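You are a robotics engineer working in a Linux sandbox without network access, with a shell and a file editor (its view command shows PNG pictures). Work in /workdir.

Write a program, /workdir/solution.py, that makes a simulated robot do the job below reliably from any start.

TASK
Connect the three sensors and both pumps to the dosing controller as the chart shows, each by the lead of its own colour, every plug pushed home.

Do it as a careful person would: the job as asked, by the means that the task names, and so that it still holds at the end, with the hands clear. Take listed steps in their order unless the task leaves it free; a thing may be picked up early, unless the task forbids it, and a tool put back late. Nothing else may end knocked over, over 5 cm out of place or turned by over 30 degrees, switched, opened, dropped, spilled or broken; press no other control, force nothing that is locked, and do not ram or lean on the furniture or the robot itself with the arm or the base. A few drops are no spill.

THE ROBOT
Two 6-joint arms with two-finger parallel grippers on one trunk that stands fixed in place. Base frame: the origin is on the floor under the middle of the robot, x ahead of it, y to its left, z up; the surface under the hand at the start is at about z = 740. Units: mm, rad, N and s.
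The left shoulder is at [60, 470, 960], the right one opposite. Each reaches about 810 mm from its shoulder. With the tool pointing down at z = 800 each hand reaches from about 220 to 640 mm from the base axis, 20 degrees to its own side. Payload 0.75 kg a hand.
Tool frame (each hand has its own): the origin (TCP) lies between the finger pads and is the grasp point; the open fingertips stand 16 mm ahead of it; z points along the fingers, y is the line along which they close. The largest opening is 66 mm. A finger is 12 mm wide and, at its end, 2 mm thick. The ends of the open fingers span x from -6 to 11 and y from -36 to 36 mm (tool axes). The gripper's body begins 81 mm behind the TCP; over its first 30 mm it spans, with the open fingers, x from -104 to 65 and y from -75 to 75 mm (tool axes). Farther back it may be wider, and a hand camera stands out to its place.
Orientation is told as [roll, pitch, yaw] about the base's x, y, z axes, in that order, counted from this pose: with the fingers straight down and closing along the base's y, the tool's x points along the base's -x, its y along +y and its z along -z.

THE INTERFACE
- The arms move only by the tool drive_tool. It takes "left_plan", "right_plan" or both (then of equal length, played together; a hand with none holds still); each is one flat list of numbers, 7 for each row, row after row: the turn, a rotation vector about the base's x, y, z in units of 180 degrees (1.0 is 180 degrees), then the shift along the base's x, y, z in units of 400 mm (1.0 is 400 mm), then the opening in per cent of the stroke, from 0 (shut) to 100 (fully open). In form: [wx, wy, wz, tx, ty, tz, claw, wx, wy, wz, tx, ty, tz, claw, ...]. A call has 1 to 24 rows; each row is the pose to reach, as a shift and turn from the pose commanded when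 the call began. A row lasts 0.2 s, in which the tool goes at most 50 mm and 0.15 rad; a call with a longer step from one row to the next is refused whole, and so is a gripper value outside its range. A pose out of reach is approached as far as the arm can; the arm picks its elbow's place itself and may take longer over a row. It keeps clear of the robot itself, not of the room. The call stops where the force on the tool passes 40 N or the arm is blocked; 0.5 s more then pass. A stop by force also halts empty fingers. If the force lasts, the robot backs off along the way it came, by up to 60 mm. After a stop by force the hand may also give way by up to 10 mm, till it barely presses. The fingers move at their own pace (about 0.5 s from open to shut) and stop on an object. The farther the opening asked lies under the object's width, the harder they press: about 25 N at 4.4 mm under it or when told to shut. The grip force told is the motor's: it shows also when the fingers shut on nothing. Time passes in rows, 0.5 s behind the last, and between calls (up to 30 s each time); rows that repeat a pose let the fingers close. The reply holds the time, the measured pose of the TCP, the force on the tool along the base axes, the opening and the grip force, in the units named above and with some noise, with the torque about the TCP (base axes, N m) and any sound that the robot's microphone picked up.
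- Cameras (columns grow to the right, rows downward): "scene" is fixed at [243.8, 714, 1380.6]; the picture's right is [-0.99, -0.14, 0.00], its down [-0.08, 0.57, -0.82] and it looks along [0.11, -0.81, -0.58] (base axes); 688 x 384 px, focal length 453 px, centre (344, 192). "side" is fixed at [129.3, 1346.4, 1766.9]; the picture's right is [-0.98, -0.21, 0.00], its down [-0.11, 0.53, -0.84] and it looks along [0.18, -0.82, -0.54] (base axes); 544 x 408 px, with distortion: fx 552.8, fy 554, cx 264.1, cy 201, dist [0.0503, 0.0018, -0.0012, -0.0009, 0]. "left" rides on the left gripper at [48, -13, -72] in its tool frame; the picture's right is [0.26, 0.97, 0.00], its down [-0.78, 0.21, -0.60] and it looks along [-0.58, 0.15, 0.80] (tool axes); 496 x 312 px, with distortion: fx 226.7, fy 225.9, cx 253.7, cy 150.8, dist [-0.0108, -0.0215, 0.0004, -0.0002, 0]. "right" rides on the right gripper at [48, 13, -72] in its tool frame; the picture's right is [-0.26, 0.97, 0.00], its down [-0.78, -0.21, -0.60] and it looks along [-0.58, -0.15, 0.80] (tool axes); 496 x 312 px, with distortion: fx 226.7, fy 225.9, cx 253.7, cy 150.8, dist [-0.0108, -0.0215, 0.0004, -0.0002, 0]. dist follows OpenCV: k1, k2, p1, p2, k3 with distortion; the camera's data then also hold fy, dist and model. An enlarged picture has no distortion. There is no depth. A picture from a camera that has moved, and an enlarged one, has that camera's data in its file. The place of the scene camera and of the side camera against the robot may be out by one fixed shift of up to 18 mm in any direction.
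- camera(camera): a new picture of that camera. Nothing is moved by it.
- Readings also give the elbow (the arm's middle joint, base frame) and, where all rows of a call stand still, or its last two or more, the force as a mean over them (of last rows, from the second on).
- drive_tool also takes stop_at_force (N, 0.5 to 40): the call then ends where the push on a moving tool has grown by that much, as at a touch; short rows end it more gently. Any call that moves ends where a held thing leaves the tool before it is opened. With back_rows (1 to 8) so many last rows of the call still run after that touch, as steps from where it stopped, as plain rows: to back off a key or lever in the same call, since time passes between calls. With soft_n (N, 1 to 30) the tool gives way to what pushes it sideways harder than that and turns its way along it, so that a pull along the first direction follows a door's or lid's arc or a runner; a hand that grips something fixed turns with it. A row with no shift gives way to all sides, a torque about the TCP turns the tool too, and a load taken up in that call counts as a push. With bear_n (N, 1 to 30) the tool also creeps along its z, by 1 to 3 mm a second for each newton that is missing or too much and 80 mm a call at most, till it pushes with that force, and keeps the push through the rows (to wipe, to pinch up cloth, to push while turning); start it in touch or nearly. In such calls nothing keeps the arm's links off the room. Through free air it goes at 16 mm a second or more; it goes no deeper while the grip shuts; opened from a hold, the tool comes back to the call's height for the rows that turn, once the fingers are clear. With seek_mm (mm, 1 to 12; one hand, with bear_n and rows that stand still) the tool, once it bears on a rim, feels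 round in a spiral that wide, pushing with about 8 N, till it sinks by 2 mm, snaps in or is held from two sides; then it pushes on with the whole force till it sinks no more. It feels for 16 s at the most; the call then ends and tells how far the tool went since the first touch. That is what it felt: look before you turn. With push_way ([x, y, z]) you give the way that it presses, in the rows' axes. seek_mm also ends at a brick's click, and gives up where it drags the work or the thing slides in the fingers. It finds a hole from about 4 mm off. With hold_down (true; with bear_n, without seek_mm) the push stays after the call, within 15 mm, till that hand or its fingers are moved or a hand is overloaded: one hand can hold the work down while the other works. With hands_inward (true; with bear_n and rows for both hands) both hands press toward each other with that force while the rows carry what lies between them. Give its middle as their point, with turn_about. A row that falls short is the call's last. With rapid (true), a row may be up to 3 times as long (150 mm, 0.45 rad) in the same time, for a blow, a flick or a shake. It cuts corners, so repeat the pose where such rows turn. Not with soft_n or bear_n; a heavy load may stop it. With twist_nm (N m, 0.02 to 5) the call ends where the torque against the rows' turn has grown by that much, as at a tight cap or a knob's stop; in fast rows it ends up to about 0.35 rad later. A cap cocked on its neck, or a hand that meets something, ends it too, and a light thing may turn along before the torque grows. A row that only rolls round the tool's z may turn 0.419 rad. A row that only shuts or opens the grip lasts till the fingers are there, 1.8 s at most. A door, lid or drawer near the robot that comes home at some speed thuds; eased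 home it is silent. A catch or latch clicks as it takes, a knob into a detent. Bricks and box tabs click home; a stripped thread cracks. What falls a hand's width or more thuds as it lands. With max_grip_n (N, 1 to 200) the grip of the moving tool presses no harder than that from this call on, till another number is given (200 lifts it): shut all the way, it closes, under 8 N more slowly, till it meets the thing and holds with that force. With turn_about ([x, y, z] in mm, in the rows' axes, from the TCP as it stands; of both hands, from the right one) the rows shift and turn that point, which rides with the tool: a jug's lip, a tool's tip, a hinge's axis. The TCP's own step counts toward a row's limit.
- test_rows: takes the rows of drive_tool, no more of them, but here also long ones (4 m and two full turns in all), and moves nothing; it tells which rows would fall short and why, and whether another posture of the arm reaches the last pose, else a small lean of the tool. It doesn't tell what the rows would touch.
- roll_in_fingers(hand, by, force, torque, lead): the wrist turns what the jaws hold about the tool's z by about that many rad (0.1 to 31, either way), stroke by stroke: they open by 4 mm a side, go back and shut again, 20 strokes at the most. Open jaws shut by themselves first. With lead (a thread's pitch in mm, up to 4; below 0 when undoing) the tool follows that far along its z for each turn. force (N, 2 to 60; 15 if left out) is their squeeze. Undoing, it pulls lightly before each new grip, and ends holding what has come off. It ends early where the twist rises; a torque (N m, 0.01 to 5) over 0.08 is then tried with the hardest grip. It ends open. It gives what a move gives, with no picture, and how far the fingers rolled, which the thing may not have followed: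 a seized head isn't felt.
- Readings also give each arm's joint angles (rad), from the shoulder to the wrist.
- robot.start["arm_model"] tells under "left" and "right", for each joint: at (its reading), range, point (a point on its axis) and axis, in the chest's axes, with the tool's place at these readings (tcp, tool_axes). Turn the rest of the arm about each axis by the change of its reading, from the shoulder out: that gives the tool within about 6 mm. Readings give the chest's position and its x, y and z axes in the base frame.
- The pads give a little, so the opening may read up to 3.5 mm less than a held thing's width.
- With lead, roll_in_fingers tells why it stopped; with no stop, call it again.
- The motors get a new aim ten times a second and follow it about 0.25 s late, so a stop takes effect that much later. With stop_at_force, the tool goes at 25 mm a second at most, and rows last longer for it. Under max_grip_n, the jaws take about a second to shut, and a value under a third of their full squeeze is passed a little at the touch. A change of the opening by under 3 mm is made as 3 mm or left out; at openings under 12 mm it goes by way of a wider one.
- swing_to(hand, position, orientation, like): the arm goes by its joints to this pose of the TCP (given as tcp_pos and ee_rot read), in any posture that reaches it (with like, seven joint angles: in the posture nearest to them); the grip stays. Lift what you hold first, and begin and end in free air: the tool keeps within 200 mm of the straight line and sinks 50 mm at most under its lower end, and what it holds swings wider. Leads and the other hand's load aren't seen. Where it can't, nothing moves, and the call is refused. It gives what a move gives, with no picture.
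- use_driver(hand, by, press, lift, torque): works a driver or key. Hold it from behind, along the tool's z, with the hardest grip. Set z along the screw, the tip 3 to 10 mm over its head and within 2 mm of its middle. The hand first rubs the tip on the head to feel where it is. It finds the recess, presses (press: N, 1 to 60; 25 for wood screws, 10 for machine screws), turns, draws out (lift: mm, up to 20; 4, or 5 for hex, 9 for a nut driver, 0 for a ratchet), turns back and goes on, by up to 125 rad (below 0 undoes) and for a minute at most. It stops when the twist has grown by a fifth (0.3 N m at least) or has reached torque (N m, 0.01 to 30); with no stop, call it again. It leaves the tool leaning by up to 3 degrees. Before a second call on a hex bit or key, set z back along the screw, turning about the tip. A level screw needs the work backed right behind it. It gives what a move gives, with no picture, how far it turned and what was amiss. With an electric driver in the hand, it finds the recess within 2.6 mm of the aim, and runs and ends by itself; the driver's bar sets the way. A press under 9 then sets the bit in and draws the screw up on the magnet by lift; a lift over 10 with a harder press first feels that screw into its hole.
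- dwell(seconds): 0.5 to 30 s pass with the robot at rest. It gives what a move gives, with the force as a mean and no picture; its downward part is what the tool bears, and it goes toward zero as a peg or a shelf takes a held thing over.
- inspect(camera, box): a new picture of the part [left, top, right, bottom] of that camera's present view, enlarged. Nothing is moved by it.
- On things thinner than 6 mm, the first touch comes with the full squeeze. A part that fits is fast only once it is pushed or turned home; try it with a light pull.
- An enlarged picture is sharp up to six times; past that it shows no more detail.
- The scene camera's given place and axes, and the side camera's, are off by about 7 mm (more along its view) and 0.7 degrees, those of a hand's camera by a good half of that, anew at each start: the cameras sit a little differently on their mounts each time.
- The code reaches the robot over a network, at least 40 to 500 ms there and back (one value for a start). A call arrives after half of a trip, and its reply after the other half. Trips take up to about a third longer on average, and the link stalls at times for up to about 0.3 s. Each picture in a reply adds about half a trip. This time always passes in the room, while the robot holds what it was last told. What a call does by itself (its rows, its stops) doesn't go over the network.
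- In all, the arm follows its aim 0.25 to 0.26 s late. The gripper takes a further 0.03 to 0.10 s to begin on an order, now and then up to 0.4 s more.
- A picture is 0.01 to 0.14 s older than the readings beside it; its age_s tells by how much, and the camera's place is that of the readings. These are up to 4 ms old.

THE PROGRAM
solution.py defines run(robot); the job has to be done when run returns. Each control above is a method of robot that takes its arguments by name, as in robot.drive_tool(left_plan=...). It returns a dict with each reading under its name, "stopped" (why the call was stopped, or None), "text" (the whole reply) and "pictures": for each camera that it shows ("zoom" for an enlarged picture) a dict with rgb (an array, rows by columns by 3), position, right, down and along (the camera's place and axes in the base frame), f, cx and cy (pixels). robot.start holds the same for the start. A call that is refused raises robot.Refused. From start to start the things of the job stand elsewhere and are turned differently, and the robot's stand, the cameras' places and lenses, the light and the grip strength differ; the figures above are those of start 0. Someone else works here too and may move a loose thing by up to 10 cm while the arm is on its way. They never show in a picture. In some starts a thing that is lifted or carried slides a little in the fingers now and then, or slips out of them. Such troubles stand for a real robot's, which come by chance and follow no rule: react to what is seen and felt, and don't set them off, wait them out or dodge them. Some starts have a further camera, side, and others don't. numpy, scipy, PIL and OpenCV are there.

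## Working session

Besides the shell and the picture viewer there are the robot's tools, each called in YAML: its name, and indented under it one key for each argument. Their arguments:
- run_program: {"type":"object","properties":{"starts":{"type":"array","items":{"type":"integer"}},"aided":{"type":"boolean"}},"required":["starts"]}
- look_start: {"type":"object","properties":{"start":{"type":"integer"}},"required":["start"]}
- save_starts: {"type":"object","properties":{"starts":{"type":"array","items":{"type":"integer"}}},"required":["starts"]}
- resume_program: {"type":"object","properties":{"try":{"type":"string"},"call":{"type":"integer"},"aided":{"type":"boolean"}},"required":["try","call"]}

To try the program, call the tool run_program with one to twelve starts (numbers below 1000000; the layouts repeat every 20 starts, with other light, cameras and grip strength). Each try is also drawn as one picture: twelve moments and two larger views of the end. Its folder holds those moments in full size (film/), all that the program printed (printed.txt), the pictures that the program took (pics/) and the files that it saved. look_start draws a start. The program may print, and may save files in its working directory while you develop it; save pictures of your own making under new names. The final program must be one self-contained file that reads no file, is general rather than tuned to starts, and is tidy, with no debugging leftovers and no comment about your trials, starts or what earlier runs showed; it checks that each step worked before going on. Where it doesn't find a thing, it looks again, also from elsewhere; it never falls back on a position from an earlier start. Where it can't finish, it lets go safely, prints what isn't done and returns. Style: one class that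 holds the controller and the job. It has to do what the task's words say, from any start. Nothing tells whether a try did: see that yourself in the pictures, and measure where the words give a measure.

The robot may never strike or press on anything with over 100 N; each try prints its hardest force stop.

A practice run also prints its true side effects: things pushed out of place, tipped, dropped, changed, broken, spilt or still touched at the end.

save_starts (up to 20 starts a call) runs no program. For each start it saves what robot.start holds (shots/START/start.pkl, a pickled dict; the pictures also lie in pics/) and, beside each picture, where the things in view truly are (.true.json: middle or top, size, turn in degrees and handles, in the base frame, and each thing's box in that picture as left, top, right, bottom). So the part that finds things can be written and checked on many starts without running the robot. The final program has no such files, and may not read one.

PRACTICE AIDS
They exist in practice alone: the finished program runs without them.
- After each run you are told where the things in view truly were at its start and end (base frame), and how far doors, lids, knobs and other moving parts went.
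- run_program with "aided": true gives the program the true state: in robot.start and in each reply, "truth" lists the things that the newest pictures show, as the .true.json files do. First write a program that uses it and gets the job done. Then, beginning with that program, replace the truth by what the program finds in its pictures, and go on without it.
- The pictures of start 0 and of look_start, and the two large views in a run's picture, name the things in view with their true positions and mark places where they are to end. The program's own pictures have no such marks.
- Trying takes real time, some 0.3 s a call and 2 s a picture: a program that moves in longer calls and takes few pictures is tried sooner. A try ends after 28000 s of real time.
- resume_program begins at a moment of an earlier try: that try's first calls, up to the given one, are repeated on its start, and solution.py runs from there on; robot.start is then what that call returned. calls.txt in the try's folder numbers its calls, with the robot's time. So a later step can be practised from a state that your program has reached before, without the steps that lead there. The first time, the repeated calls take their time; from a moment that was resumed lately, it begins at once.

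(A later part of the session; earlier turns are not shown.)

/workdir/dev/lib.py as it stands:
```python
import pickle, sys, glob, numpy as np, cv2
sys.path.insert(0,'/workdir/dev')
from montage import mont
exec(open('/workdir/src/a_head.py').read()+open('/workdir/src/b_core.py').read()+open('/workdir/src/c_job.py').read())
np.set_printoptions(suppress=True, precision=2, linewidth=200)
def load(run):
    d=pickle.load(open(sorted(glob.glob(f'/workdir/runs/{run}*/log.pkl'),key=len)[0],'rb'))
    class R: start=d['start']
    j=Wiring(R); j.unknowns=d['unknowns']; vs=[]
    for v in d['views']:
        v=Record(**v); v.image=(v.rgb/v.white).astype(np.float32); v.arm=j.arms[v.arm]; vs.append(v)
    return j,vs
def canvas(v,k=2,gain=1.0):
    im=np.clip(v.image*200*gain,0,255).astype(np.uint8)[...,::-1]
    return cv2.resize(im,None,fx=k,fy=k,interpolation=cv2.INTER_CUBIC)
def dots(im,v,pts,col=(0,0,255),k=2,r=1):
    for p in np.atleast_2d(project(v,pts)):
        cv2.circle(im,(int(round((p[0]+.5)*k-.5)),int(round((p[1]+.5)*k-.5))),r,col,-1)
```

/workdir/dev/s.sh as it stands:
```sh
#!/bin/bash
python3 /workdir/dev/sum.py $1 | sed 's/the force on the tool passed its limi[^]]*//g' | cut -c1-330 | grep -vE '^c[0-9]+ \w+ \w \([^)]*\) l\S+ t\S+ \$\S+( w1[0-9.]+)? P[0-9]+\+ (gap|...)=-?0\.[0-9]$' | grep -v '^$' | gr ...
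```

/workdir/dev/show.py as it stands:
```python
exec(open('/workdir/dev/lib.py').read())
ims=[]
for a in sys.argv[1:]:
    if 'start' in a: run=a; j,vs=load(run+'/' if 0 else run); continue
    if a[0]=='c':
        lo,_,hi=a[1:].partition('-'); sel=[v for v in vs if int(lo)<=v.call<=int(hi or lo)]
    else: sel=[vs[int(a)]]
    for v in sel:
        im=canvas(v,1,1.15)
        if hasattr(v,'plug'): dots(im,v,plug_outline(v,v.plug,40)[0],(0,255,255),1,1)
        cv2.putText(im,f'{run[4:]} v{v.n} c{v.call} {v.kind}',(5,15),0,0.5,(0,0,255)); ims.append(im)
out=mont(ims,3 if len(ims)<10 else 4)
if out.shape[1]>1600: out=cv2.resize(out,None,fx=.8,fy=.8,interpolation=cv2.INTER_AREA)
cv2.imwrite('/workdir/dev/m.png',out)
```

run_program:
  starts: [124,125,126,127,128,129,130,131,132,133,134,135]

```text
start 124: the program ran to its end; ended at 531 s after 389 calls; force stops 0; side effects: none; picture: runs/040_start124/film.png
truly, at the start (base frame, mm): blue lead middle [313.0, 72.0, 745.0]; blue plug middle [207.0, -18.0, 747.0], turned 52.0 degrees; blue plug middle [239.0, -42.0, 747.0], turned 40.0 degrees; yellow lead middle [255.0, 273.0, 743.0]; yellow plug middle [304.0, 142.0, 747.0], turned -63.0 degrees; yellow plug middle [339.0, 162.0, 747.0], turned -64.0 degrees; green lead middle [440.0, 132.0, 743.0]; green plug middle [380.0, 17.0, 747.0], turned -113.0 degrees; green plug middle [411.0, -7.0, 747.0], turned 83.0 degrees; purple lead middle [389.0, -283.0, 743.0]; purple plug middle [381.0, -145.0, 747.0], turned -16.0 degrees; purple plug middle [421.0, -149.0, 747.0], turned 23.0 degrees; red lead middle [379.0, -216.0, 743.0]; red plug middle [355.0, -83.0, 747.0], turned -175.0 degrees; red plug middle [394.0, -79.0, 747.0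], turned 178.0 degrees
truly, at the end (base frame, mm): blue lead middle [380.0, 193.0, 767.0]; blue plug middle [468.0, 100.0, 785.0], turned -95.0 degrees; blue plug middle [468.0, 325.0, 785.0], turned -84.0 degrees; yellow lead middle [343.0, 161.0, 759.0]; yellow plug middle [468.0, 55.0, 785.0], turned 84.0 degrees; yellow plug middle [468.0, 262.0, 785.0], turned -112.0 degrees; green lead middle [414.0, 132.0, 762.0]; green plug middle [468.0, 10.0, 785.0], turned 89.0 degrees; green plug middle [468.0, 199.0, 785.0], turned 94.0 degrees; purple lead middle [337.0, -134.0, 760.0]; purple plug middle [466.0, -50.0, 785.0], turned 89.0 degrees; purple plug middle [466.0, -210.0, 785.0], turned 105.0 degrees; red lead middle [341.0, -211.0, 766.0]; red plug middle [466.0, -100.0, 785.0], turned -8.0 degrees; red plug middle [466.0, -305.0, 785.0], turned -92.0 degrees
all ten plugs are home

start 125: the program ran to its end; ended at 531 s after 368 calls; force stops 0; side effects: none; picture: runs/040_start125/film.png
truly, at the start (base frame, mm): blue lead middle [298.0, 221.0, 743.0]; blue plug middle [276.0, 85.0, 747.0], turned -170.0 degrees; blue plug middle [316.0, 81.0, 747.0], turned 101.0 degrees; yellow lead middle [380.0, 314.0, 743.0]; yellow plug middle [332.0, 184.0, 747.0], turned -88.0 degrees; yellow plug middle [371.0, 175.0, 747.0], turned -73.0 degrees; green lead middle [460.0, 185.0, 743.0]; green plug middle [419.0, 56.0, 747.0], turned -134.0 degrees; green plug middle [457.0, 43.0, 747.0], turned 87.0 degrees; purple lead middle [385.0, -249.0, 743.0]; purple plug middle [339.0, -119.0, 747.0], turned -21.0 degrees; purple plug middle [379.0, -112.0, 747.0], turned 5.0 degrees; red lead middle [406.0, -141.0, 743.0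]; red plug middle [367.0, -8.0, 747.0], turned 120.0 degrees; red plug middle [405.0, -21.0, 747.0], turned 20.0 degrees
truly, at the end (base frame, mm): blue lead middle [393.0, 259.0, 763.0]; blue plug middle [518.0, 150.0, 785.0], turned -19.0 degrees; blue plug middle [518.0, 375.0, 785.0], turned -138.0 degrees; yellow lead middle [392.0, 209.0, 762.0]; yellow plug middle [518.0, 105.0, 785.0], turned -17.0 degrees; yellow plug middle [518.0, 312.0, 785.0], turned 91.0 degrees; green lead middle [449.0, 213.0, 772.0]; green plug middle [518.0, 60.0, 785.0], turned 90.0 degrees; green plug middle [518.0, 249.0, 785.0], turned 99.0 degrees; purple lead middle [387.0, -83.0, 761.0]; purple plug middle [516.0, 0.0, 785.0], turned 91.0 degrees; purple plug middle [516.0, -160.0, 785.0], turned 88.0 degrees; red lead middle [450.0, -193.0, 765.0]; red plug middle [515.0, -50.0, 785.0], turned 91.0 degrees; red plug middle [516.0, -255.0, 785.0], turned -123.0 degrees
all ten plugs are home

start 126: the program ran to its end; ended at 710 s after 420 calls; force stops 0; side effects: none; picture: runs/040_start126/film.png
truly, at the start (base frame, mm): blue lead middle [441.0, 344.0, 743.0]; blue plug middle [412.0, 207.0, 747.0], turned -120.0 degrees; blue plug middle [452.0, 205.0, 747.0], turned -82.0 degrees; yellow lead middle [289.0, 238.0, 743.0]; yellow plug middle [318.0, 101.0, 747.0], turned -55.0 degrees; yellow plug middle [356.0, 115.0, 747.0], turned -40.0 degrees; green lead middle [469.0, 188.0, 743.0]; green plug middle [450.0, 56.0, 747.0], turned -117.0 degrees; green plug middle [489.0, 47.0, 747.0], turned 23.0 degrees; purple lead middle [268.0, -187.0, 743.0]; purple plug middle [335.0, -69.0, 747.0], turned -123.0 degrees; purple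 plug middle [367.0, -91.0, 747.0], turned 52.0 degrees; red lead middle [313.0, -99.0, 744.0]; red plug middle [362.0, 25.0, 747.0], turned -86.0 degrees; red plug middle [401.0, 11.0, 747.0], turned 61.0 degrees
truly, at the end (base frame, mm): blue lead middle [402.0, 253.0, 764.0]; blue plug middle [518.0, 150.0, 785.0], turned -136.0 degrees; blue plug middle [518.0, 375.0, 785.0], turned -91.0 degrees; yellow lead middle [391.0, 211.0, 763.0]; yellow plug middle [518.0, 105.0, 785.0], turned 142.0 degrees; yellow plug middle [517.0, 312.0, 785.0], turned 85.0 degrees; green lead middle [402.0, 195.0, 761.0]; green plug middle [518.0, 61.0, 785.0], turned 92.0 degrees; green plug middle [518.0, 249.0, 785.0], turned 90.0 degrees; purple lead middle [387.0, -84.0, 762.0]; purple plug middle [516.0, 0.0, 785.0], turned 91.0 degrees; purple plug middle [516.0, -160.0, 785.0], turned 156.0 degrees; red lead middle [391.0, -152.0, 763.0]; red plug middle [516.0, -50.0, 785.0], turned 93.0 degrees; red plug middle [516.0, -255.0, 785.0], turned -145.0 degrees
all ten plugs are home

start 127: the program ran to its end; ended at 673 s after 505 calls; force stops 4, the hardest at 40 N; side effects: none; picture: runs/040_start127/film.png
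truly, at the start (base frame, mm): blue lead middle [292.0, 282.0, 743.0]; blue plug middle [254.0, 148.0, 747.0], turned -172.0 degrees; blue plug middle [294.0, 142.0, 747.0], turned 95.0 degrees; yellow lead middle [285.0, 147.0, 747.0]; yellow plug middle [292.0, 9.0, 747.0], turned 123.0 degrees; yellow plug middle [331.0, 17.0, 747.0], turned 96.0 degrees; green lead middle [418.0, 181.0, 743.0]; green plug middle [416.0, 41.0, 747.0], turned -95.0 degrees; green plug middle [456.0, 46.0, 747.0], turned -76.0 degrees; purple lead middle [275.0, -261.0, 743.0]; purple plug middle [316.0, -130.0, 747.0], turned -58.0 degrees; purple plug middle [352.0, -147.0, 747.0], turned -50.0 degrees; red lead middle [367.0, -244.0, 743.0]; red plug middle [420.0, -118.0, 747.0], turned -124.0 degrees; red plug middle [455.0, -139.0, 747.0], turned -131.0 degrees
truly, at the end (base frame, mm): blue lead middle [402.0, 220.0, 767.0]; blue plug middle [518.0, 100.0, 785.0], turned 91.0 degrees; blue plug middle [518.0, 325.0, 785.0], turned -9.0 degrees; yellow lead middle [398.0, 187.0, 762.0]; yellow plug middle [518.0, 55.0, 785.0], turned 91.0 degrees; yellow plug middle [518.0, 262.0, 785.0], turned 126.0 degrees; green lead middle [419.0, 165.0, 768.0]; green plug middle [518.0, 10.0, 785.0], turned 92.0 degrees; green plug middle [518.0, 199.0, 785.0], turned 126.0 degrees; purple lead middle [387.0, -132.0, 762.0]; purple plug middle [516.0, -50.0, 785.0], turned 85.0 degrees; purple plug middle [516.0, -210.0, 785.0], turned -117.0 degrees; red lead middle [393.0, -209.0, 762.0]; red plug middle [516.0, -100.0, 785.0], turned -97.0 degrees; red plug middle [516.0, -305.0, 785.0], turned -140.0 degrees
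connect: stopped in row 1 (left hand): the held thing left the tool; the commanded pose is now the measured one
connect: the plug is no longer where it was
connect: stopped in row 1 (left hand): the held thing left the tool; the commanded pose is now the measured one
connect: stopped in row 5 (left hand): the force on the tool passed its limit at 40 N (the readings are from after the stop); the commanded pose is now the measured one
put back: stopped in row 7 (left hand): the force on the tool passed its limit at 40 N (the readings are from after the stop); the commanded pose is now the measured one
all ten plugs are home

start 128: the program ran to its end; ended at 509 s after 395 calls; force stops 4, the hardest at 40 N; side effects: none; picture: runs/040_start128/film.png
truly, at the start (base frame, mm): blue lead middle [308.0, 136.0, 743.0]; blue plug middle [300.0, 0.0, 747.0], turned 151.0 degrees; blue plug middle [340.0, -2.0, 747.0], turned 141.0 degrees; yellow lead middle [452.0, 219.0, 745.0]; yellow plug middle [346.0, 131.0, 747.0], turned -108.0 degrees; yellow plug middle [377.0, 99.0, 747.0], turned -123.0 degrees; green lead middle [468.0, 186.0, 743.0]; green plug middle [435.0, 46.0, 747.0], turned 13.0 degrees; green plug middle [473.0, 52.0, 747.0], turned -18.0 degrees; purple lead middle [279.0, -216.0, 743.0]; purple plug middle [319.0, -85.0, 747.0], turned -58.0 degrees; purple plug middle [355.0, -102.0, 747.0], turned -49.0 degrees; red lead middle [484.0, -205.0, 743.0]; red plug middle [445.0, -78.0, 747.0], turned 119.0 degrees; red plug middle [483.0, -65.0, 747.0], turned 96.0 degrees
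truly, at the end (base frame, mm): blue lead middle [398.0, 209.0, 758.0]; blue plug middle [518.0, 100.0, 785.0], turned -29.0 degrees; blue plug middle [518.0, 325.0, 785.0], turned 63.0 degrees; yellow lead middle [457.0, 191.0, 767.0]; yellow plug middle [518.0, 55.0, 785.0], turned 85.0 degrees; yellow plug middle [518.0, 262.0, 785.0], turned 57.0 degrees; green lead middle [432.0, 153.0, 762.0]; green plug middle [518.0, 10.0, 785.0], turned 89.0 degrees; green plug middle [518.0, 199.0, 785.0], turned -84.0 degrees; purple lead middle [387.0, -132.0, 762.0]; purple plug middle [516.0, -50.0, 786.0], turned 100.0 degrees; purple plug middle [516.0, -210.0, 785.0], turned -128.0 degrees; red lead middle [460.0, -224.0, 765.0]; red plug middle [516.0, -100.0, 786.0], turned 100.0 degrees; red plug middle [516.0, -305.0, 785.0], turned 22.0 degrees
connect: stopped in row 2 (right hand): the force on the tool passed its limit at 40 N (the readings are from after the stop); the commanded pose is now the measured one
all ten plugs are home

start 129: the program ran to its end; ended at 499 s after 379 calls; force stops 0; side effects: none; picture: runs/040_start129/film.png
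truly, at the start (base frame, mm): blue lead middle [338.0, 195.0, 747.0]; blue plug middle [254.0, 85.0, 747.0], turned 55.0 degrees; blue plug middle [289.0, 66.0, 747.0], turned -107.0 degrees; yellow lead middle [323.0, 278.0, 743.0]; yellow plug middle [346.0, 141.0, 747.0], turned -167.0 degrees; yellow plug middle [383.0, 152.0, 747.0], turned -49.0 degrees; green lead middle [387.0, 148.0, 743.0]; green plug middle [434.0, 15.0, 747.0], turned -161.0 degrees; green plug middle [468.0, 36.0, 747.0], turned -122.0 degrees; purple lead middle [278.0, -158.0, 743.0]; purple plug middle [325.0, -29.0, 747.0], turned -60.0 degrees; purple plug middle [360.0, -48.0, 747.0], turned -52.0 degrees; red lead middle [403.0, -252.0, 743.0]; red plug middle [446.0, -122.0, 747.0], turned -120.0 degrees; red plug middle [482.0, -140.0, 747.0], turned -127.0 degrees
truly, at the end (base frame, mm): blue lead middle [400.0, 226.0, 773.0]; blue plug middle [518.0, 100.0, 785.0], turned 90.0 degrees; blue plug middle [518.0, 325.0, 785.0], turned -46.0 degrees; yellow lead middle [392.0, 158.0, 760.0]; yellow plug middle [518.0, 55.0, 785.0], turned 86.0 degrees; yellow plug middle [518.0, 262.0, 785.0], turned 102.0 degrees; green lead middle [398.0, 133.0, 760.0]; green plug middle [518.0, 10.0, 785.0], turned 90.0 degrees; green plug middle [518.0, 199.0, 785.0], turned -79.0 degrees; purple lead middle [387.0, -132.0, 762.0]; purple plug middle [516.0, -50.0, 785.0], turned 90.0 degrees; purple plug middle [516.0, -210.0, 785.0], turned -169.0 degrees; red lead middle [391.0, -203.0, 761.0]; red plug middle [516.0, -100.0, 785.0], turned -111.0 degrees; red plug middle [516.0, -305.0, 785.0], turned 126.0 degrees
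all ten plugs are home

start 130: the program ran to its end; ended at 568 s after 377 calls; force stops 0; side effects: none; picture: runs/040_start130/film.png
truly, at the start (base frame, mm): blue lead middle [303.0, 260.0, 743.0]; blue plug middle [246.0, 132.0, 747.0], turned 100.0 degrees; blue plug middle [279.0, 123.0, 747.0], turned -104.0 degrees; yellow lead middle [318.0, 164.0, 744.0]; yellow plug middle [321.0, 22.0, 747.0], turned 134.0 degrees; yellow plug middle [361.0, 36.0, 747.0], turned -50.0 degrees; green lead middle [490.0, 244.0, 743.0]; green plug middle [434.0, 124.0, 747.0], turned -123.0 degrees; green plug middle [468.0, 104.0, 747.0], turned 84.0 degrees; purple lead middle [270.0, -246.0, 743.0]; purple plug middle [325.0, -120.0, 747.0], turned -61.0 degrees; purple plug middle [359.0, -141.0, 747.0], turned -55.0 degrees; red lead middle [500.0, -148.0, 743.0]; red plug middle [450.0, -33.0, 747.0], turned 177.0 degrees; red plug middle [483.0, -9.0, 747.0], turned 103.0 degrees
truly, at the end (base frame, mm): blue lead middle [431.0, 224.0, 763.0]; blue plug middle [518.0, 100.0, 785.0], turned -67.0 degrees; blue plug middle [518.0, 325.0, 785.0], turned -90.0 degrees; yellow lead middle [450.0, 183.0, 765.0]; yellow plug middle [518.0, 55.0, 785.0], turned 89.0 degrees; yellow plug middle [518.0, 262.0, 785.0], turned 0.0 degrees; green lead middle [440.0, 154.0, 773.0]; green plug middle [518.0, 10.0, 785.0], turned 90.0 degrees; green plug middle [518.0, 199.0, 785.0], turned 99.0 degrees; purple lead middle [387.0, -131.0, 762.0]; purple plug middle [516.0, -50.0, 785.0], turned 92.0 degrees; purple plug middle [516.0, -210.0, 785.0], turned -157.0 degrees; red lead middle [427.0, -214.0, 768.0]; red plug middle [516.0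, -100.0, 785.0], turned -163.0 degrees; red plug middle [516.0, -305.0, 785.0], turned 90.0 degrees
all ten plugs are home

start 131: the program ran to its end; ended at 554 s after 373 calls; force stops 0; side effects: none; picture: runs/040_start131/film.png
truly, at the start (base frame, mm): blue lead middle [277.0, 37.0, 743.0]; blue plug middle [247.0, -99.0, 747.0], turned -121.0 degrees; blue plug middle [287.0, -102.0, 747.0], turned -92.0 degrees; yellow lead middle [400.0, 38.0, 744.0]; yellow plug middle [337.0, -83.0, 747.0], turned 82.0 degrees; yellow plug middle [375.0, -96.0, 747.0], turned 44.0 degrees; green lead middle [377.0, 130.0, 743.0]; green plug middle [366.0, -9.0, 747.0], turned 95.0 degrees; green plug middle [406.0, -7.0, 747.0], turned -85.0 degrees; purple lead middle [290.0, -321.0, 743.0]; purple plug middle [249.0, -190.0, 747.0], turned -23.0 degrees; purple plug middle [288.0, -183.0, 747.0], turned -15.0 degrees; red lead middle [429.0, -363.0, 743.0]; red plug middle [400.0, -234.0, 747.0], turned 114.0 degrees; red plug middle [439.0, -224.0, 747.0], turned 92.0 degrees; lead chart middle [729.0, -47.0, 873.0], turned -91.0 degrees
truly, at the end (base frame, mm): blue lead middle [344.0, 101.0, 762.0]; blue plug middle [468.0, 0.0, 785.0], turned 87.0 degrees; blue plug middle [468.0, 225.0, 785.0], turned -53.0 degrees; yellow lead middle [400.0, 76.0, 766.0]; yellow plug middle [468.0, -45.0, 785.0], turned 91.0 degrees; yellow plug middle [468.0, 162.0, 785.0], turned 64.0 degrees; green lead middle [352.0, 31.0, 765.0]; green plug middle [468.0, -90.0, 785.0], turned 90.0 degrees; green plug middle [468.0, 99.0, 785.0], turned 109.0 degrees; purple lead middle [337.0, -232.0, 762.0]; purple plug middle [466.0, -150.0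, 785.0], turned -99.0 degrees; purple plug middle [466.0, -310.0, 785.0], turned -90.0 degrees; red lead middle [420.0, -302.0, 756.0]; red plug middle [465.0, -200.0, 784.0], turned 0.0 degrees; red plug middle [466.0, -405.0, 785.0], turned -84.0 degrees
all ten plugs are home

start 132: the program ran to its end; ended at 533 s after 375 calls; force stops 0; side effects: none; picture: runs/040_start132/film.png
truly, at the start (base frame, mm): blue lead middle [311.0, 144.0, 743.0]; blue plug middle [266.0, 12.0, 747.0], turned -126.0 degrees; blue plug middle [305.0, 4.0, 747.0], turned -118.0 degrees; yellow lead middle [336.0, 255.0, 744.0]; yellow plug middle [349.0, 118.0, 747.0], turned -78.0 degrees; yellow plug middle [387.0, 125.0, 747.0], turned 7.0 degrees; green lead middle [388.0, 155.0, 744.0]; green plug middle [419.0, 20.0, 747.0], turned 33.0 degrees; green plug middle [457.0, 33.0, 747.0], turned 18.0 degrees; purple lead middle [315.0, -227.0, 743.0]; purple plug middle [318.0, -91.0, 747.0], turned 82.0 degrees; purple plug middle [357.0, -96.0, 747.0], turned -102.0 degrees; red lead middle [360.0, -190.0, 743.0]; red plug middle [413.0, -64.0, 747.0], turned 9.0 degrees; red plug middle [447.0, -84.0, 747.0], turned -2.0 degrees
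truly, at the end (base frame, mm): blue lead middle [403.0, 213.0, 759.0]; blue plug middle [518.0, 100.0, 785.0], turned -84.0 degrees; blue plug middle [518.0, 325.0, 785.0], turned -75.0 degrees; yellow lead middle [392.0, 160.0, 761.0]; yellow plug middle [518.0, 55.0, 785.0], turned 87.0 degrees; yellow plug middle [518.0, 262.0, 785.0], turned -93.0 degrees; green lead middle [397.0, 133.0, 761.0]; green plug middle [518.0, 10.0, 785.0], turned 90.0 degrees; green plug middle [518.0, 199.0, 785.0], turned -93.0 degrees; purple lead middle [387.0, -135.0, 761.0]; purple plug middle [516.0, -50.0, 785.0], turned 90.0 degrees; purple plug middle [516.0, -210.0, 785.0], turned -100.0 degrees; red lead middle [391.0, -201.0, 762.0]; red plug middle [516.0, -100.0, 785.0], turned -105.0 degrees; red plug middle [516.0, -304.0, 785.0], turned -74.0 degrees
all ten plugs are home

start 133: the program ran to its end; ended at 635 s after 396 calls; force stops 0; side effects: none; picture: runs/040_start133/film.png
truly, at the start (base frame, mm): blue lead middle [217.0, 21.0, 744.0]; blue plug middle [185.0, -118.0, 747.0], turned 48.0 degrees; blue plug middle [225.0, -114.0, 747.0], turned -49.0 degrees; yellow lead middle [249.0, 47.0, 743.0]; yellow plug middle [302.0, -79.0, 747.0], turned -56.0 degrees; yellow plug middle [338.0, -63.0, 747.0], turned 90.0 degrees; green lead middle [442.0, 146.0, 743.0]; green plug middle [390.0, 23.0, 747.0], turned -128.0 degrees; green plug middle [426.0, 5.0, 747.0], turned 83.0 degrees; purple lead middle [355.0, -374.0, 744.0]; purple plug middle [292.0, -253.0, 747.0], turned -69.0 degrees; purple plug middle [328.0, -238.0, 747.0], turned 154.0 degrees; red lead middle [363.0, -259.0, 744.0]; red plug middle [398.0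, -125.0, 747.0], turned -4.0 degrees; red plug middle [435.0, -142.0, 747.0], turned -108.0 degrees
truly, at the end (base frame, mm): blue lead middle [354.0, 101.0, 760.0]; blue plug middle [468.0, 0.0, 785.0], turned 88.0 degrees; blue plug middle [468.0, 225.0, 785.0], turned 92.0 degrees; yellow lead middle [398.0, 95.0, 773.0]; yellow plug middle [468.0, -45.0, 785.0], turned -91.0 degrees; yellow plug middle [468.0, 162.0, 785.0], turned -113.0 degrees; green lead middle [342.0, 24.0, 763.0]; green plug middle [467.0, -90.0, 785.0], turned 90.0 degrees; green plug middle [468.0, 99.0, 785.0], turned -99.0 degrees; purple lead middle [337.0, -235.0, 761.0]; purple plug middle [466.0, -150.0, 785.0], turned -175.0 degrees; purple plug middle [466.0, -310.0, 785.0], turned -94.0 degrees; red lead middle [344.0, -313.0, 759.0]; red plug middle [466.0, -200.0, 785.0], turned 173.0 degrees; red plug middle [465.0, -405.0, 784.0], turned -72.0 degrees
all ten plugs are home

start 134: the program ran to its end; ended at 568 s after 414 calls; force stops 2, the hardest at 40 N; side effects: none; picture: runs/040_start134/film.png
truly, at the start (base frame, mm): blue lead middle [287.0, 157.0, 744.0]; blue plug middle [206.0, 39.0, 747.0], turned -39.0 degrees; blue plug middle [243.0, 27.0, 747.0], turned -118.0 degrees; yellow lead middle [293.0, 141.0, 744.0]; yellow plug middle [290.0, 2.0, 747.0], turned 86.0 degrees; yellow plug middle [330.0, 7.0, 747.0], turned -63.0 degrees; green lead middle [389.0, 97.0, 743.0]; green plug middle [381.0, -42.0, 747.0], turned -97.0 degrees; green plug middle [421.0, -39.0, 747.0], turned -79.0 degrees; purple lead middle [359.0, -263.0, 743.0]; purple plug middle [265.0, -164.0, 747.0], turned 146.0 degrees; purple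 plug middle [297.0, -140.0, 747.0], turned 75.0 degrees; red lead middle [323.0, -308.0, 744.0]; red plug middle [349.0, -175.0, 747.0], turned -109.0 degrees; red plug middle [387.0, -185.0, 747.0], turned -113.0 degrees
truly, at the end (base frame, mm): blue lead middle [361.0, 165.0, 763.0]; blue plug middle [468.0, 50.0, 785.0], turned 87.0 degrees; blue plug middle [468.0, 275.0, 785.0], turned -88.0 degrees; yellow lead middle [352.0, 122.0, 762.0]; yellow plug middle [468.0, 5.0, 785.0], turned 90.0 degrees; yellow plug middle [468.0, 212.0, 785.0], turned 168.0 degrees; green lead middle [355.0, 92.0, 763.0]; green plug middle [468.0, -40.0, 785.0], turned -92.0 degrees; green plug middle [468.0, 149.0, 785.0], turned 63.0 degrees; purple lead middle [339.0, -182.0, 763.0]; purple plug middle [466.0, -100.0, 785.0], turned -137.0 degrees; purple plug middle [466.0, -260.0, 785.0], turned 76.0 degrees; red lead middle [342.0, -258.0, 761.0]; red plug middle [466.0, -150.0, 785.0], turned -151.0 degrees; red plug middle [466.0, -355.0, 785.0], turned -89.0 degrees
connect: stopped in row 4 (left hand): the force on the tool passed its limit at 40 N (the readings are from after the stop); the commanded pose is now the measured one
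put back: stopped in row 3 (left hand): the force on the tool passed its limit at 40 N (the readings are from after the stop); the commanded pose is now the measured one
all ten plugs are home

start 135: the program ran to its end; ended at 516 s after 390 calls; force stops 1, the hardest at 40 N; side effects: none; picture: runs/040_start135/film.png
truly, at the start (base frame, mm): blue lead middle [342.0, 59.0, 746.0]; blue plug middle [252.0, -43.0, 747.0], turned -131.0 degrees; blue plug middle [284.0, -66.0, 747.0], turned 62.0 degrees; yellow lead middle [298.0, 180.0, 743.0]; yellow plug middle [301.0, 41.0, 747.0], turned -166.0 degrees; yellow plug middle [341.0, 47.0, 747.0], turned -51.0 degrees; green lead middle [498.0, 176.0, 743.0]; green plug middle [447.0, 57.0, 747.0], turned -108.0 degrees; green plug middle [480.0, 35.0, 747.0], turned 88.0 degrees; purple lead middle [354.0, -258.0, 743.0]; purple plug middle [330.0, -123.0, 747.0], turned -31.0 degrees; purple plug middle [370.0, -122.0, 747.0], turned -22.0 degrees; red lead middle [414.0, -168.0, 743.0]; red plug middle [384.0, -32.0, 747.0], turned 94.0 degrees; red plug middle [424.0, -36.0, 747.0], turned 71.0 degrees; lead chart middle [748.0, -75.0, 873.0], turned -82.0 degrees
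truly, at the end (base frame, mm): blue lead middle [412.0, 198.0, 780.0]; blue plug middle [518.0, 100.0, 785.0], turned -18.0 degrees; blue plug middle [518.0, 325.0, 785.0], turned 75.0 degrees; yellow lead middle [393.0, 160.0, 760.0]; yellow plug middle [518.0, 55.0, 785.0], turned 88.0 degrees; yellow plug middle [518.0, 262.0, 785.0], turned 103.0 degrees; green lead middle [429.0, 157.0, 774.0]; green plug middle [518.0, 10.0, 785.0], turned 90.0 degrees; green plug middle [518.0, 199.0, 785.0], turned -119.0 degrees; purple lead middle [387.0, -131.0, 762.0]; purple plug middle [516.0, -50.0, 785.0], turned 92.0 degrees; purple plug middle [516.0, -210.0, 785.0], turned -153.0 degrees; red lead middle [449.0, -230.0, 766.0]; red plug middle [516.0, -100.0, 785.0], turned -158.0 degrees; red plug middle [516.0, -305.0, 785.0], turned -122.0 degrees
connect: something is in the way of the fingers
all ten plugs are home
```

```bash
cd /workdir; dev/s.sh 040 | cut -c1-330 | grep -vE '^(CHECK|END)'
```

```text
===== 040_start124
===== 040_start125
===== 040_start126
c262 pud r (370,-89 h53 c1.0) l0 t17 $0.8 [CAUGHT v67] [TUG c275 pu(372,-87,745 h53 q0.75 c0.8)] [tug right [ 338.3 -131.6  755. ] to [ 368.3 -221.6  755. ] length 56]
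c354 grd l (508,282 h-102 c0.0) l32 t-12 $20.5 w14.9 [LAY c364 grd]
===== 040_start127
c200 yec l (294,10 h-74 c0.0) l0 t22 $1.7 [!40N] [!40N] P9- [SHED c228] P8+ gap=0.9 gap=0.8 [AGAIN c251 yec 0.8] gap=-0.6
c361 bld l (309,135 h-90 c0.7C) l0 t22 $2.2 [TUG c363 bl(309,134,747 h-90 q0.73 c1.1C*)] [tug left [298.9 204.5 755. ] to [298.9 294.5 755. ] length 72] [! c372 t497.5 ['stopped in row 3 (left hand): the held thing left the tool; the commanded pose is now the m] [! c373 t498.8 ['stopped in row 1 (left hand): the held thing left 
c377 bld l (308,137 h-87 c0.6C) l0 t32 $3.2 [XX c379 t507.9 close_look: the plug is no longer where it was]
c381 bld l (309,137 h-87 c0.6C) l0 t22 $4.4 [TUG c383 bl(309,136,747 h-87 q0.85 c1.0C*)] [tug left [274.1 223.9 755. ] to [274.1 313.9 755. ] length 104] [! c396 t532.7 ['stopped in row 2 (left hand): the held thing left the tool; the commanded pose is now the m] [! c397 t533.8 ['stopped in row 1 (left hand): the held thing left
c401 bld l (309,135 h-86 c0.6C) l0 t32 $5.3 w13.7 [!40N] [XX c415 t562.1 move: stopped in row 5 (left hand): ] [LAY c416 bld] [!40N] [XX c417 t566.2 move: stopped in row 7 (left hand): ]
===== 040_start128
c99 grd l (476,57 h-99 c0.0) l24 t22 $5.3 w15.0 [!40N] P11+ gap=-0.1
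c235 yec l (324,188 h-178 c0.0) l0 t27 $1.5 [!40N] P10+ gap=-0.5
c269 blc l (303,4 h-93 c0.0) l0 t22 $0.9 [!40N] P9+ gap=-0.2
c334 puc r (325,-82 h65 c0.0) l8 t22 $2.5 [!40N] [XX c341 t444.6 move: stopped in row 2 (right hand): ]
===== 040_start129
===== 040_start130
===== 040_start131
===== 040_start132
===== 040_start133
c325 blc N (182,-118 h-109 c0.0) None [TUG c325 bl(182,-118,746 h-109 q1.00 c0.0*)] [tug left [222.1 -22.1 756.4] to [312.1   7.9 756.4] length 104]
===== 040_start134
c129 grc l (388,-32 h-88 c0.0) l0 t27 $2.4 P13- [!40N] [XX c161 t219.5 move: stopped in row 4 (left hand): ] [!40N] [XX c162 t220.8 move: stopped in row 3 (left hand): ] gap=inf
c327 bld l (251,26 h-127 c0.0) l0 t22 $0.8 P7+ gap=0.7 gap=-0.0
===== 040_start135
c95 grd l (481,38 h-122 c0.0) l32 t17 $9.3 [XX c102 t136.1 pick: something is in the way of the fingers]
c292 yec l (300,45 h-78 c0.0) l0 t22 $1.8 P2- [SHED c314] P8+ gap=-0.6
c337 blc l (267,62 h-102 c0.0) l0 t22 $0.9 [!40N] P10+ gap=-0.5
```

```bash
cd /workdir; awk '/PLAN c361 /,/CHECK c/' runs/040_start127/dbg.txt | cut -c1-165 | sed 's/passed its.*//' | head -90; python3 dev/show.py 040_start127 c361-425
```

```text
PLAN c361 t483.1 bld left bl(309,135,746 h-90 q0.73 c0.7C*) lean 0 tilt 22 cost 2.2
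    move left c362 t485.8 to [308.6 135.6 805.6] err [-1.3  0.6  3. ] [-0.4  0.5 -0.6] F [7.5, -6.4, -4.3] 
  close v84 bl(309,134,747 h-90 q0.73 c1.1C*) 0 21
 TUG c363 bl(309,134,747 h-90 q0.73 c1.1C*)
    move left c364 t488.4 to [300.7 241.7 931.7] err [ 5.6 -4.6  1.6] [-0.6 -1.7  0.4] F [0.7, 0.1, -8.3] 
  table v85 bl(309,134,747 h-90 q0.73 c1.1C*)
  tug left [298.9 204.5 755. ] to [298.9 294.5 755. ] length 72
    move left c366 t490.7 to [298.9 204.5 810. ] err [-3.1  3.4 -4.3] [ 0.4  0.7 -0.2] F [1.9, -0.9, 4.5] 
  cord shift v86 [0. 0. 0.]
    move left c368 t491.9 to [298.9 204.5 785. ] err [-0.2 -0.3  0.9] [-0.1 -0.2 -0.2] F [1.5, -1.4, 5.5] 
    move left c369 t493.0 to [298.9 204.5 771. ] err [-0.9  0.8  0.3] [ 0.2  0.1 -0. ] F [-1.0, 0.8, 5.3] 
    move left c370 t494.2 to [298.9 204.5 762. ] err [-0.1 -1.2  0. ] [-0.4 -0.2  0.1] F [-0.7, 0.2, 6.2] 
    move left c371 t495.5 to [298.9 204.5 755. ] err [-0.5 -0.   2.5] [-0.1  0.1 -0.1] F [-3.2, 2.8, 12.3] 
  !! c372 t497.5 ['stopped in row 3 (left hand): the held thing left the tool; the commanded pose is now the measured one']
  jaws 2.6 -> 3.6 4.0
  !! c373 t498.8 ['stopped in row 1 (left hand): the held thing left the tool; the commanded pose is now the measured one']
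XX c373 t498.8 move: stopped in row 1 (left hand): the held thing left the tool; the commanded pose is now the measured one
  jaws 30 -> 30.6 0.2
    move left c375 t502.4 to [302.9 207.7 812.4] err [ 1.2 -0.1 -0.2] [0.3 0.1 0.2] F [-0.6, 0.7, -7.9] via
    move left c376 t504.2 to [304.4 133.6 883.6] err [-1.3  0.6 -7.3] [ 1.  -0.3  0.7] F [-7.1, 11.6, -1.8] 
  table v87 bl(308,137,746 h-87 q0.84 c0.6C*)
PLAN c377 t504.2 bld left bl(308,137,746 h-87 q0.84 c0.6C*) lean 0 tilt 32 cost 3.2
    move left c378 t507.9 to [308.2 139.5 805.9] err [ 3.3 -1.   6.1] [-0.8  0.3 -0.5] F [8.4, -6.8, -5.3] 
XX c379 t507.9 close_look: the plug is no longer where it was
    move left c380 t512.1 to [303.8 136.1 882.8] err [-3.9 -5.6 -6.3] [-0.9  0.9 -1.2] F [-7.1, 11.5, -0.4] 
  table v89 bl(309,137,746 h-87 q0.85 c0.6C*)
PLAN c381 t512.1 bld left bl(309,137,746 h-87 q0.85 c0.6C*) lean 0 tilt 22 cost 4.4
    move left c382 t514.7 to [308.5 137.7 805.7] err [-0.8 -1.8  4.5] [-0.5  0.5 -0.1] F [7.6, -6.4, -4.3] 
  close v90 bl(309,136,747 h-87 q0.85 c1.0C*) 0 21
 TUG c383 bl(309,136,747 h-87 q0.85 c1.0C*)
    move left c384 t517.4 to [294.2 243.5 932.2] err [ 6.4 -1.8  2. ] [-0.4 -0.8  0.1] F [0.8, 0.9, -7.3] 
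  table v91 bl(309,136,747 h-87 q0.85 c1.0C*)
  tug left [274.1 223.9 755. ] to [274.1 313.9 755. ] length 104
    move left c386 t521.5 to [274.1 223.9 810. ] err [-3.8 -0.3  0.7] [ 0.3 -1.4 -0.4] F [2.1, -0.8, 6.0] 
  cord shift v92 [0.1 0.6 3. ]
    move left c388 t522.8 to [274.2 224.5 785. ] err [-0.8 -0.1  0.3] [-0.4 -0.4  0.1] F [1.5, -2.4, 6.5] 
    move left c389 t523.8 to [274.2 224.5 771. ] err [-1.3  1.9 -1.7] [ 0.1  0.1 -0. ] F [-1.6, 2.6, 4.2] 
    move left c390 t524.9 to [274.2 224.5 771. ] err [-2.8  2.9  2.1] [0.4 0.4 0.1] F [-0.4, 1.4, -8.8] 
    move left c391 t525.9 to [274.2 224.5 771. ] err [ 0.3 -0.5  0.5] [ 0.1 -0.1  0.1] F [-4.4, 5.5, 6.4] 
    move left c392 t527.4 to [274.2 224.5 762. ] err [-1.9  3.  -0.9] [ 0.6  0.2 -0.2] F [0.8, -2.1, 5.8] 
    move left c393 t528.7 to [274.2 224.5 755. ] err [ 1.  -0.   2.2] [ 0.2  0.1 -0.1] F [-10.0, 10.4, 10.3] 
    move left c394 t529.9 to [274.2 224.5 755. ] err [1.2 0.1 2.2] [0.2 0.1 0. ] F [-1.8, 3.5, 23.6] 
  !! c396 t532.7 ['stopped in row 2 (left hand): the held thing left the tool; the commanded pose is now the measured one']
  jaws 2.6 -> 3.6 4.5
  !! c397 t533.8 ['stopped in row 1 (left hand): the held thing left the tool; the commanded pose is now the measured one']
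XX c397 t533.8 move: stopped in row 1 (left hand): the held thing left the tool; the commanded pose is now the measured one
  jaws 30 -> 29.9 0.0
    move left c399 t537.2 to [282.2 225.1 814.4] err [ 0.8  1.  -3.5] [ 0.7  0.4 -0.3] F [-1.3, 0.3, -8.7] via
    move left c400 t541.0 to [304.  135.8 883.2] err [-2.4 -1.9 -9.7] [-0.3  1.  -0.5] F [-7.8, 11.8, 0.0] 
  table v93 bl(309,135,748 h-86 q0.84 c0.6C*)
PLAN c401 t541.0 bld left bl(309,135,748 h-86 q0.84 c0.6C*) lean 0 tilt 32 cost 5.3
    move left c402 t544.8 to [308.8 137.4 807.2] err [3.2 1.3 1.5] [-0.7  0.4  0.4] F [9.2, -6.5, -6.9] 
  close v94 bl(309,133,746 h-86 q0.84 c1.1C*) 0 21
    move left c404 t546.7 to [308.5 138.4 787.6] err [-1.  -1.2 -0.6] [-0.  -0.2 -0.1] F [2.2, -1.6, 4.1] 
    move left c405 t547.7 to [308.5 138.4 773.6] err [-0.7 -1.5  1.8] [-0.  -0.1 -0.2] F [-5.9, 5.7, 7.8] 
    move left c406 t549.0 to [308.5 138.4 764.6] err [ 0.  -0.8  1.1] [ 0.  0. -0.] F [-5.4, 3.7, 6.6] 
    move left c407 t550.2 to [308.5 138.4 757.6] err [ 0.6 -1.9  4.1] [-0.4 -0.4 -0.2] F [-5.8, 4.4, 13.9] 
    move left c408 t551.3 to [308.5 138.4 757.6] err [ 1.  -2.2  3.2] [-0.5 -0.4 -0. ] F [-6.4, 3.7, 16.0] 
  jaws 0 -> 13.7 33.0
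    move left c411 t556.0 to [314.8 138.4 827.6] err [-2.5  2.9 -6.5] [ 0.8  0.7 -0.7] F [-2.3, -0.3, -7.6] via
  held v95 q0.58 n31 change [ 4.  -0.   1.4] [ 3.6 -0.6 -0.2]
 INSERT c412 bld roll 10
    move left c413 t560.2 to [457.2 319.3 833.9] err [  1.1 -39.8   2.1] [-1.3 -1.4 -6.3] F [4.1, -28.2, -0.9] 
  rings v96 {'bld': 24, 'grd': 14} local [ 0.4 -0.2 -0.4] [-0.  0. -0.] row [531.4   7.5   2.2] -0.41
  !! c415 t562.1 ['stopped in row 5 (left hand): the force on the tool 
XX c415 t562.1 move: stopped in row 5 (left hand): the force on the tool 
    move left c416 t563.5 to [450.9 273.2 815. ] err [-0.7 -2.1  2.5] [ 0.1  0.3 -0.1] F [6.6, -9.9, -8.0] via
 LAY c416 bld
  !! c417 t566.2 ['stopped in row 7 (left hand): the force on the tool 
XX c417 t566.2 move: stopped in row 7 (left hand): the force on the tool 
  jaws 30 -> 29.9 1.3
    move left c419 t569.5 to [401.9 266.4 882.7] err [ 1.3 10.9 -3.4] [0.9 0.8 2.6] F [-0.5, 0.3, -8.2] via
    move left c420 t572.5 to [428.4 263.9 883.5] err [-3.9  3.  -2.1] [-0.9  2.2  3.7] F [-12.9, 4.6, 0.2] 
  table v97 bl(428,251,749 h-3 q0.99 c0.3*)
PLAN c421 t572.5 bld left bl(428,251,749 h-3 q0.99 c0.3*) lean 0 tilt 22 cost 6.6
    move left c422 t575.2 to [427.  250.7 808.9] err [ 2.4 -1.3 -1.9] [-0.1  0.5 -0.9] F [10.5, -6.6, -5.9] 
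  close v98 bl(427,251,753 h-4 q0.99 c0.3*) 3 24
    move left c424 t576.6 to [426.3 250.7 794.9] err [ 0.6 -1.1 -0.5] [-0.   0.1 -0.4] F [2.8, -1.0, 4.4] 
    move left c425 t577.7 to [426.3 250.7 780.9] err [-0.7  0.5  0.5] [ 0.2 -0.1  0.2] F [2.2, -0.9, 4.7] 
    move left c426 t578.9 to [426.3 250.7 771.9] err [3.  0.2 2. ] [-0.5 -0.4 -0. ] F [-5.7, 2.2, 5.9] 
    move left c427 t580.4 to [426.3 250.7 764.9] err [-1.9  0.2  0.6] [-0.   0.2 -0.1] F [2.9, -2.0, 5.6] 
    move left c428 t581.6 to [426.3 250.7 764.9] err [-0.  -0.5 -0.6] [ 0.1 -0.1 -0.2] F [-8.1, 5.8, 6.2] 
  jaws 0 -> 13.0 33.3
    move left c430 t585.5 to [414.9 250.7 834.9] err [-0.5  3.9 -3.8] [ 0.7  0.6 -0.3] F [9.6, -7.0, -6.6] via
  held v99 q0.97 n1 change [ 1.8  0.4 -0.9] [ 0.3 -0.7  0.7]
 INSERT c431 bld roll 0
    move left c432 t587.6 to [461.8 322.7 829.3] err [-3.9 -2.1 -2.4] [-0.1  1.  -0.7] F [-9.4, 4.0, 3.7] 
  rings v100 {'bld': 32} local [-0.  -0.3 -0.3] [-0.  0. -0.] row [531.3   7.6   2.2] -0.41
    move left c434 t589.3 to [477.7 322.6 802.4] err [-2.1  0.8  0.3] [-0.   0.2  0.6] F [-8.1, 2.4, 4.1] 
    move left c435 t590.3 to [486.7 322.6 799.7] err [-1.9  0.7 -0.2] [0.2 0.3 0. ] F [-10.2, 2.4, 1.9] 
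```

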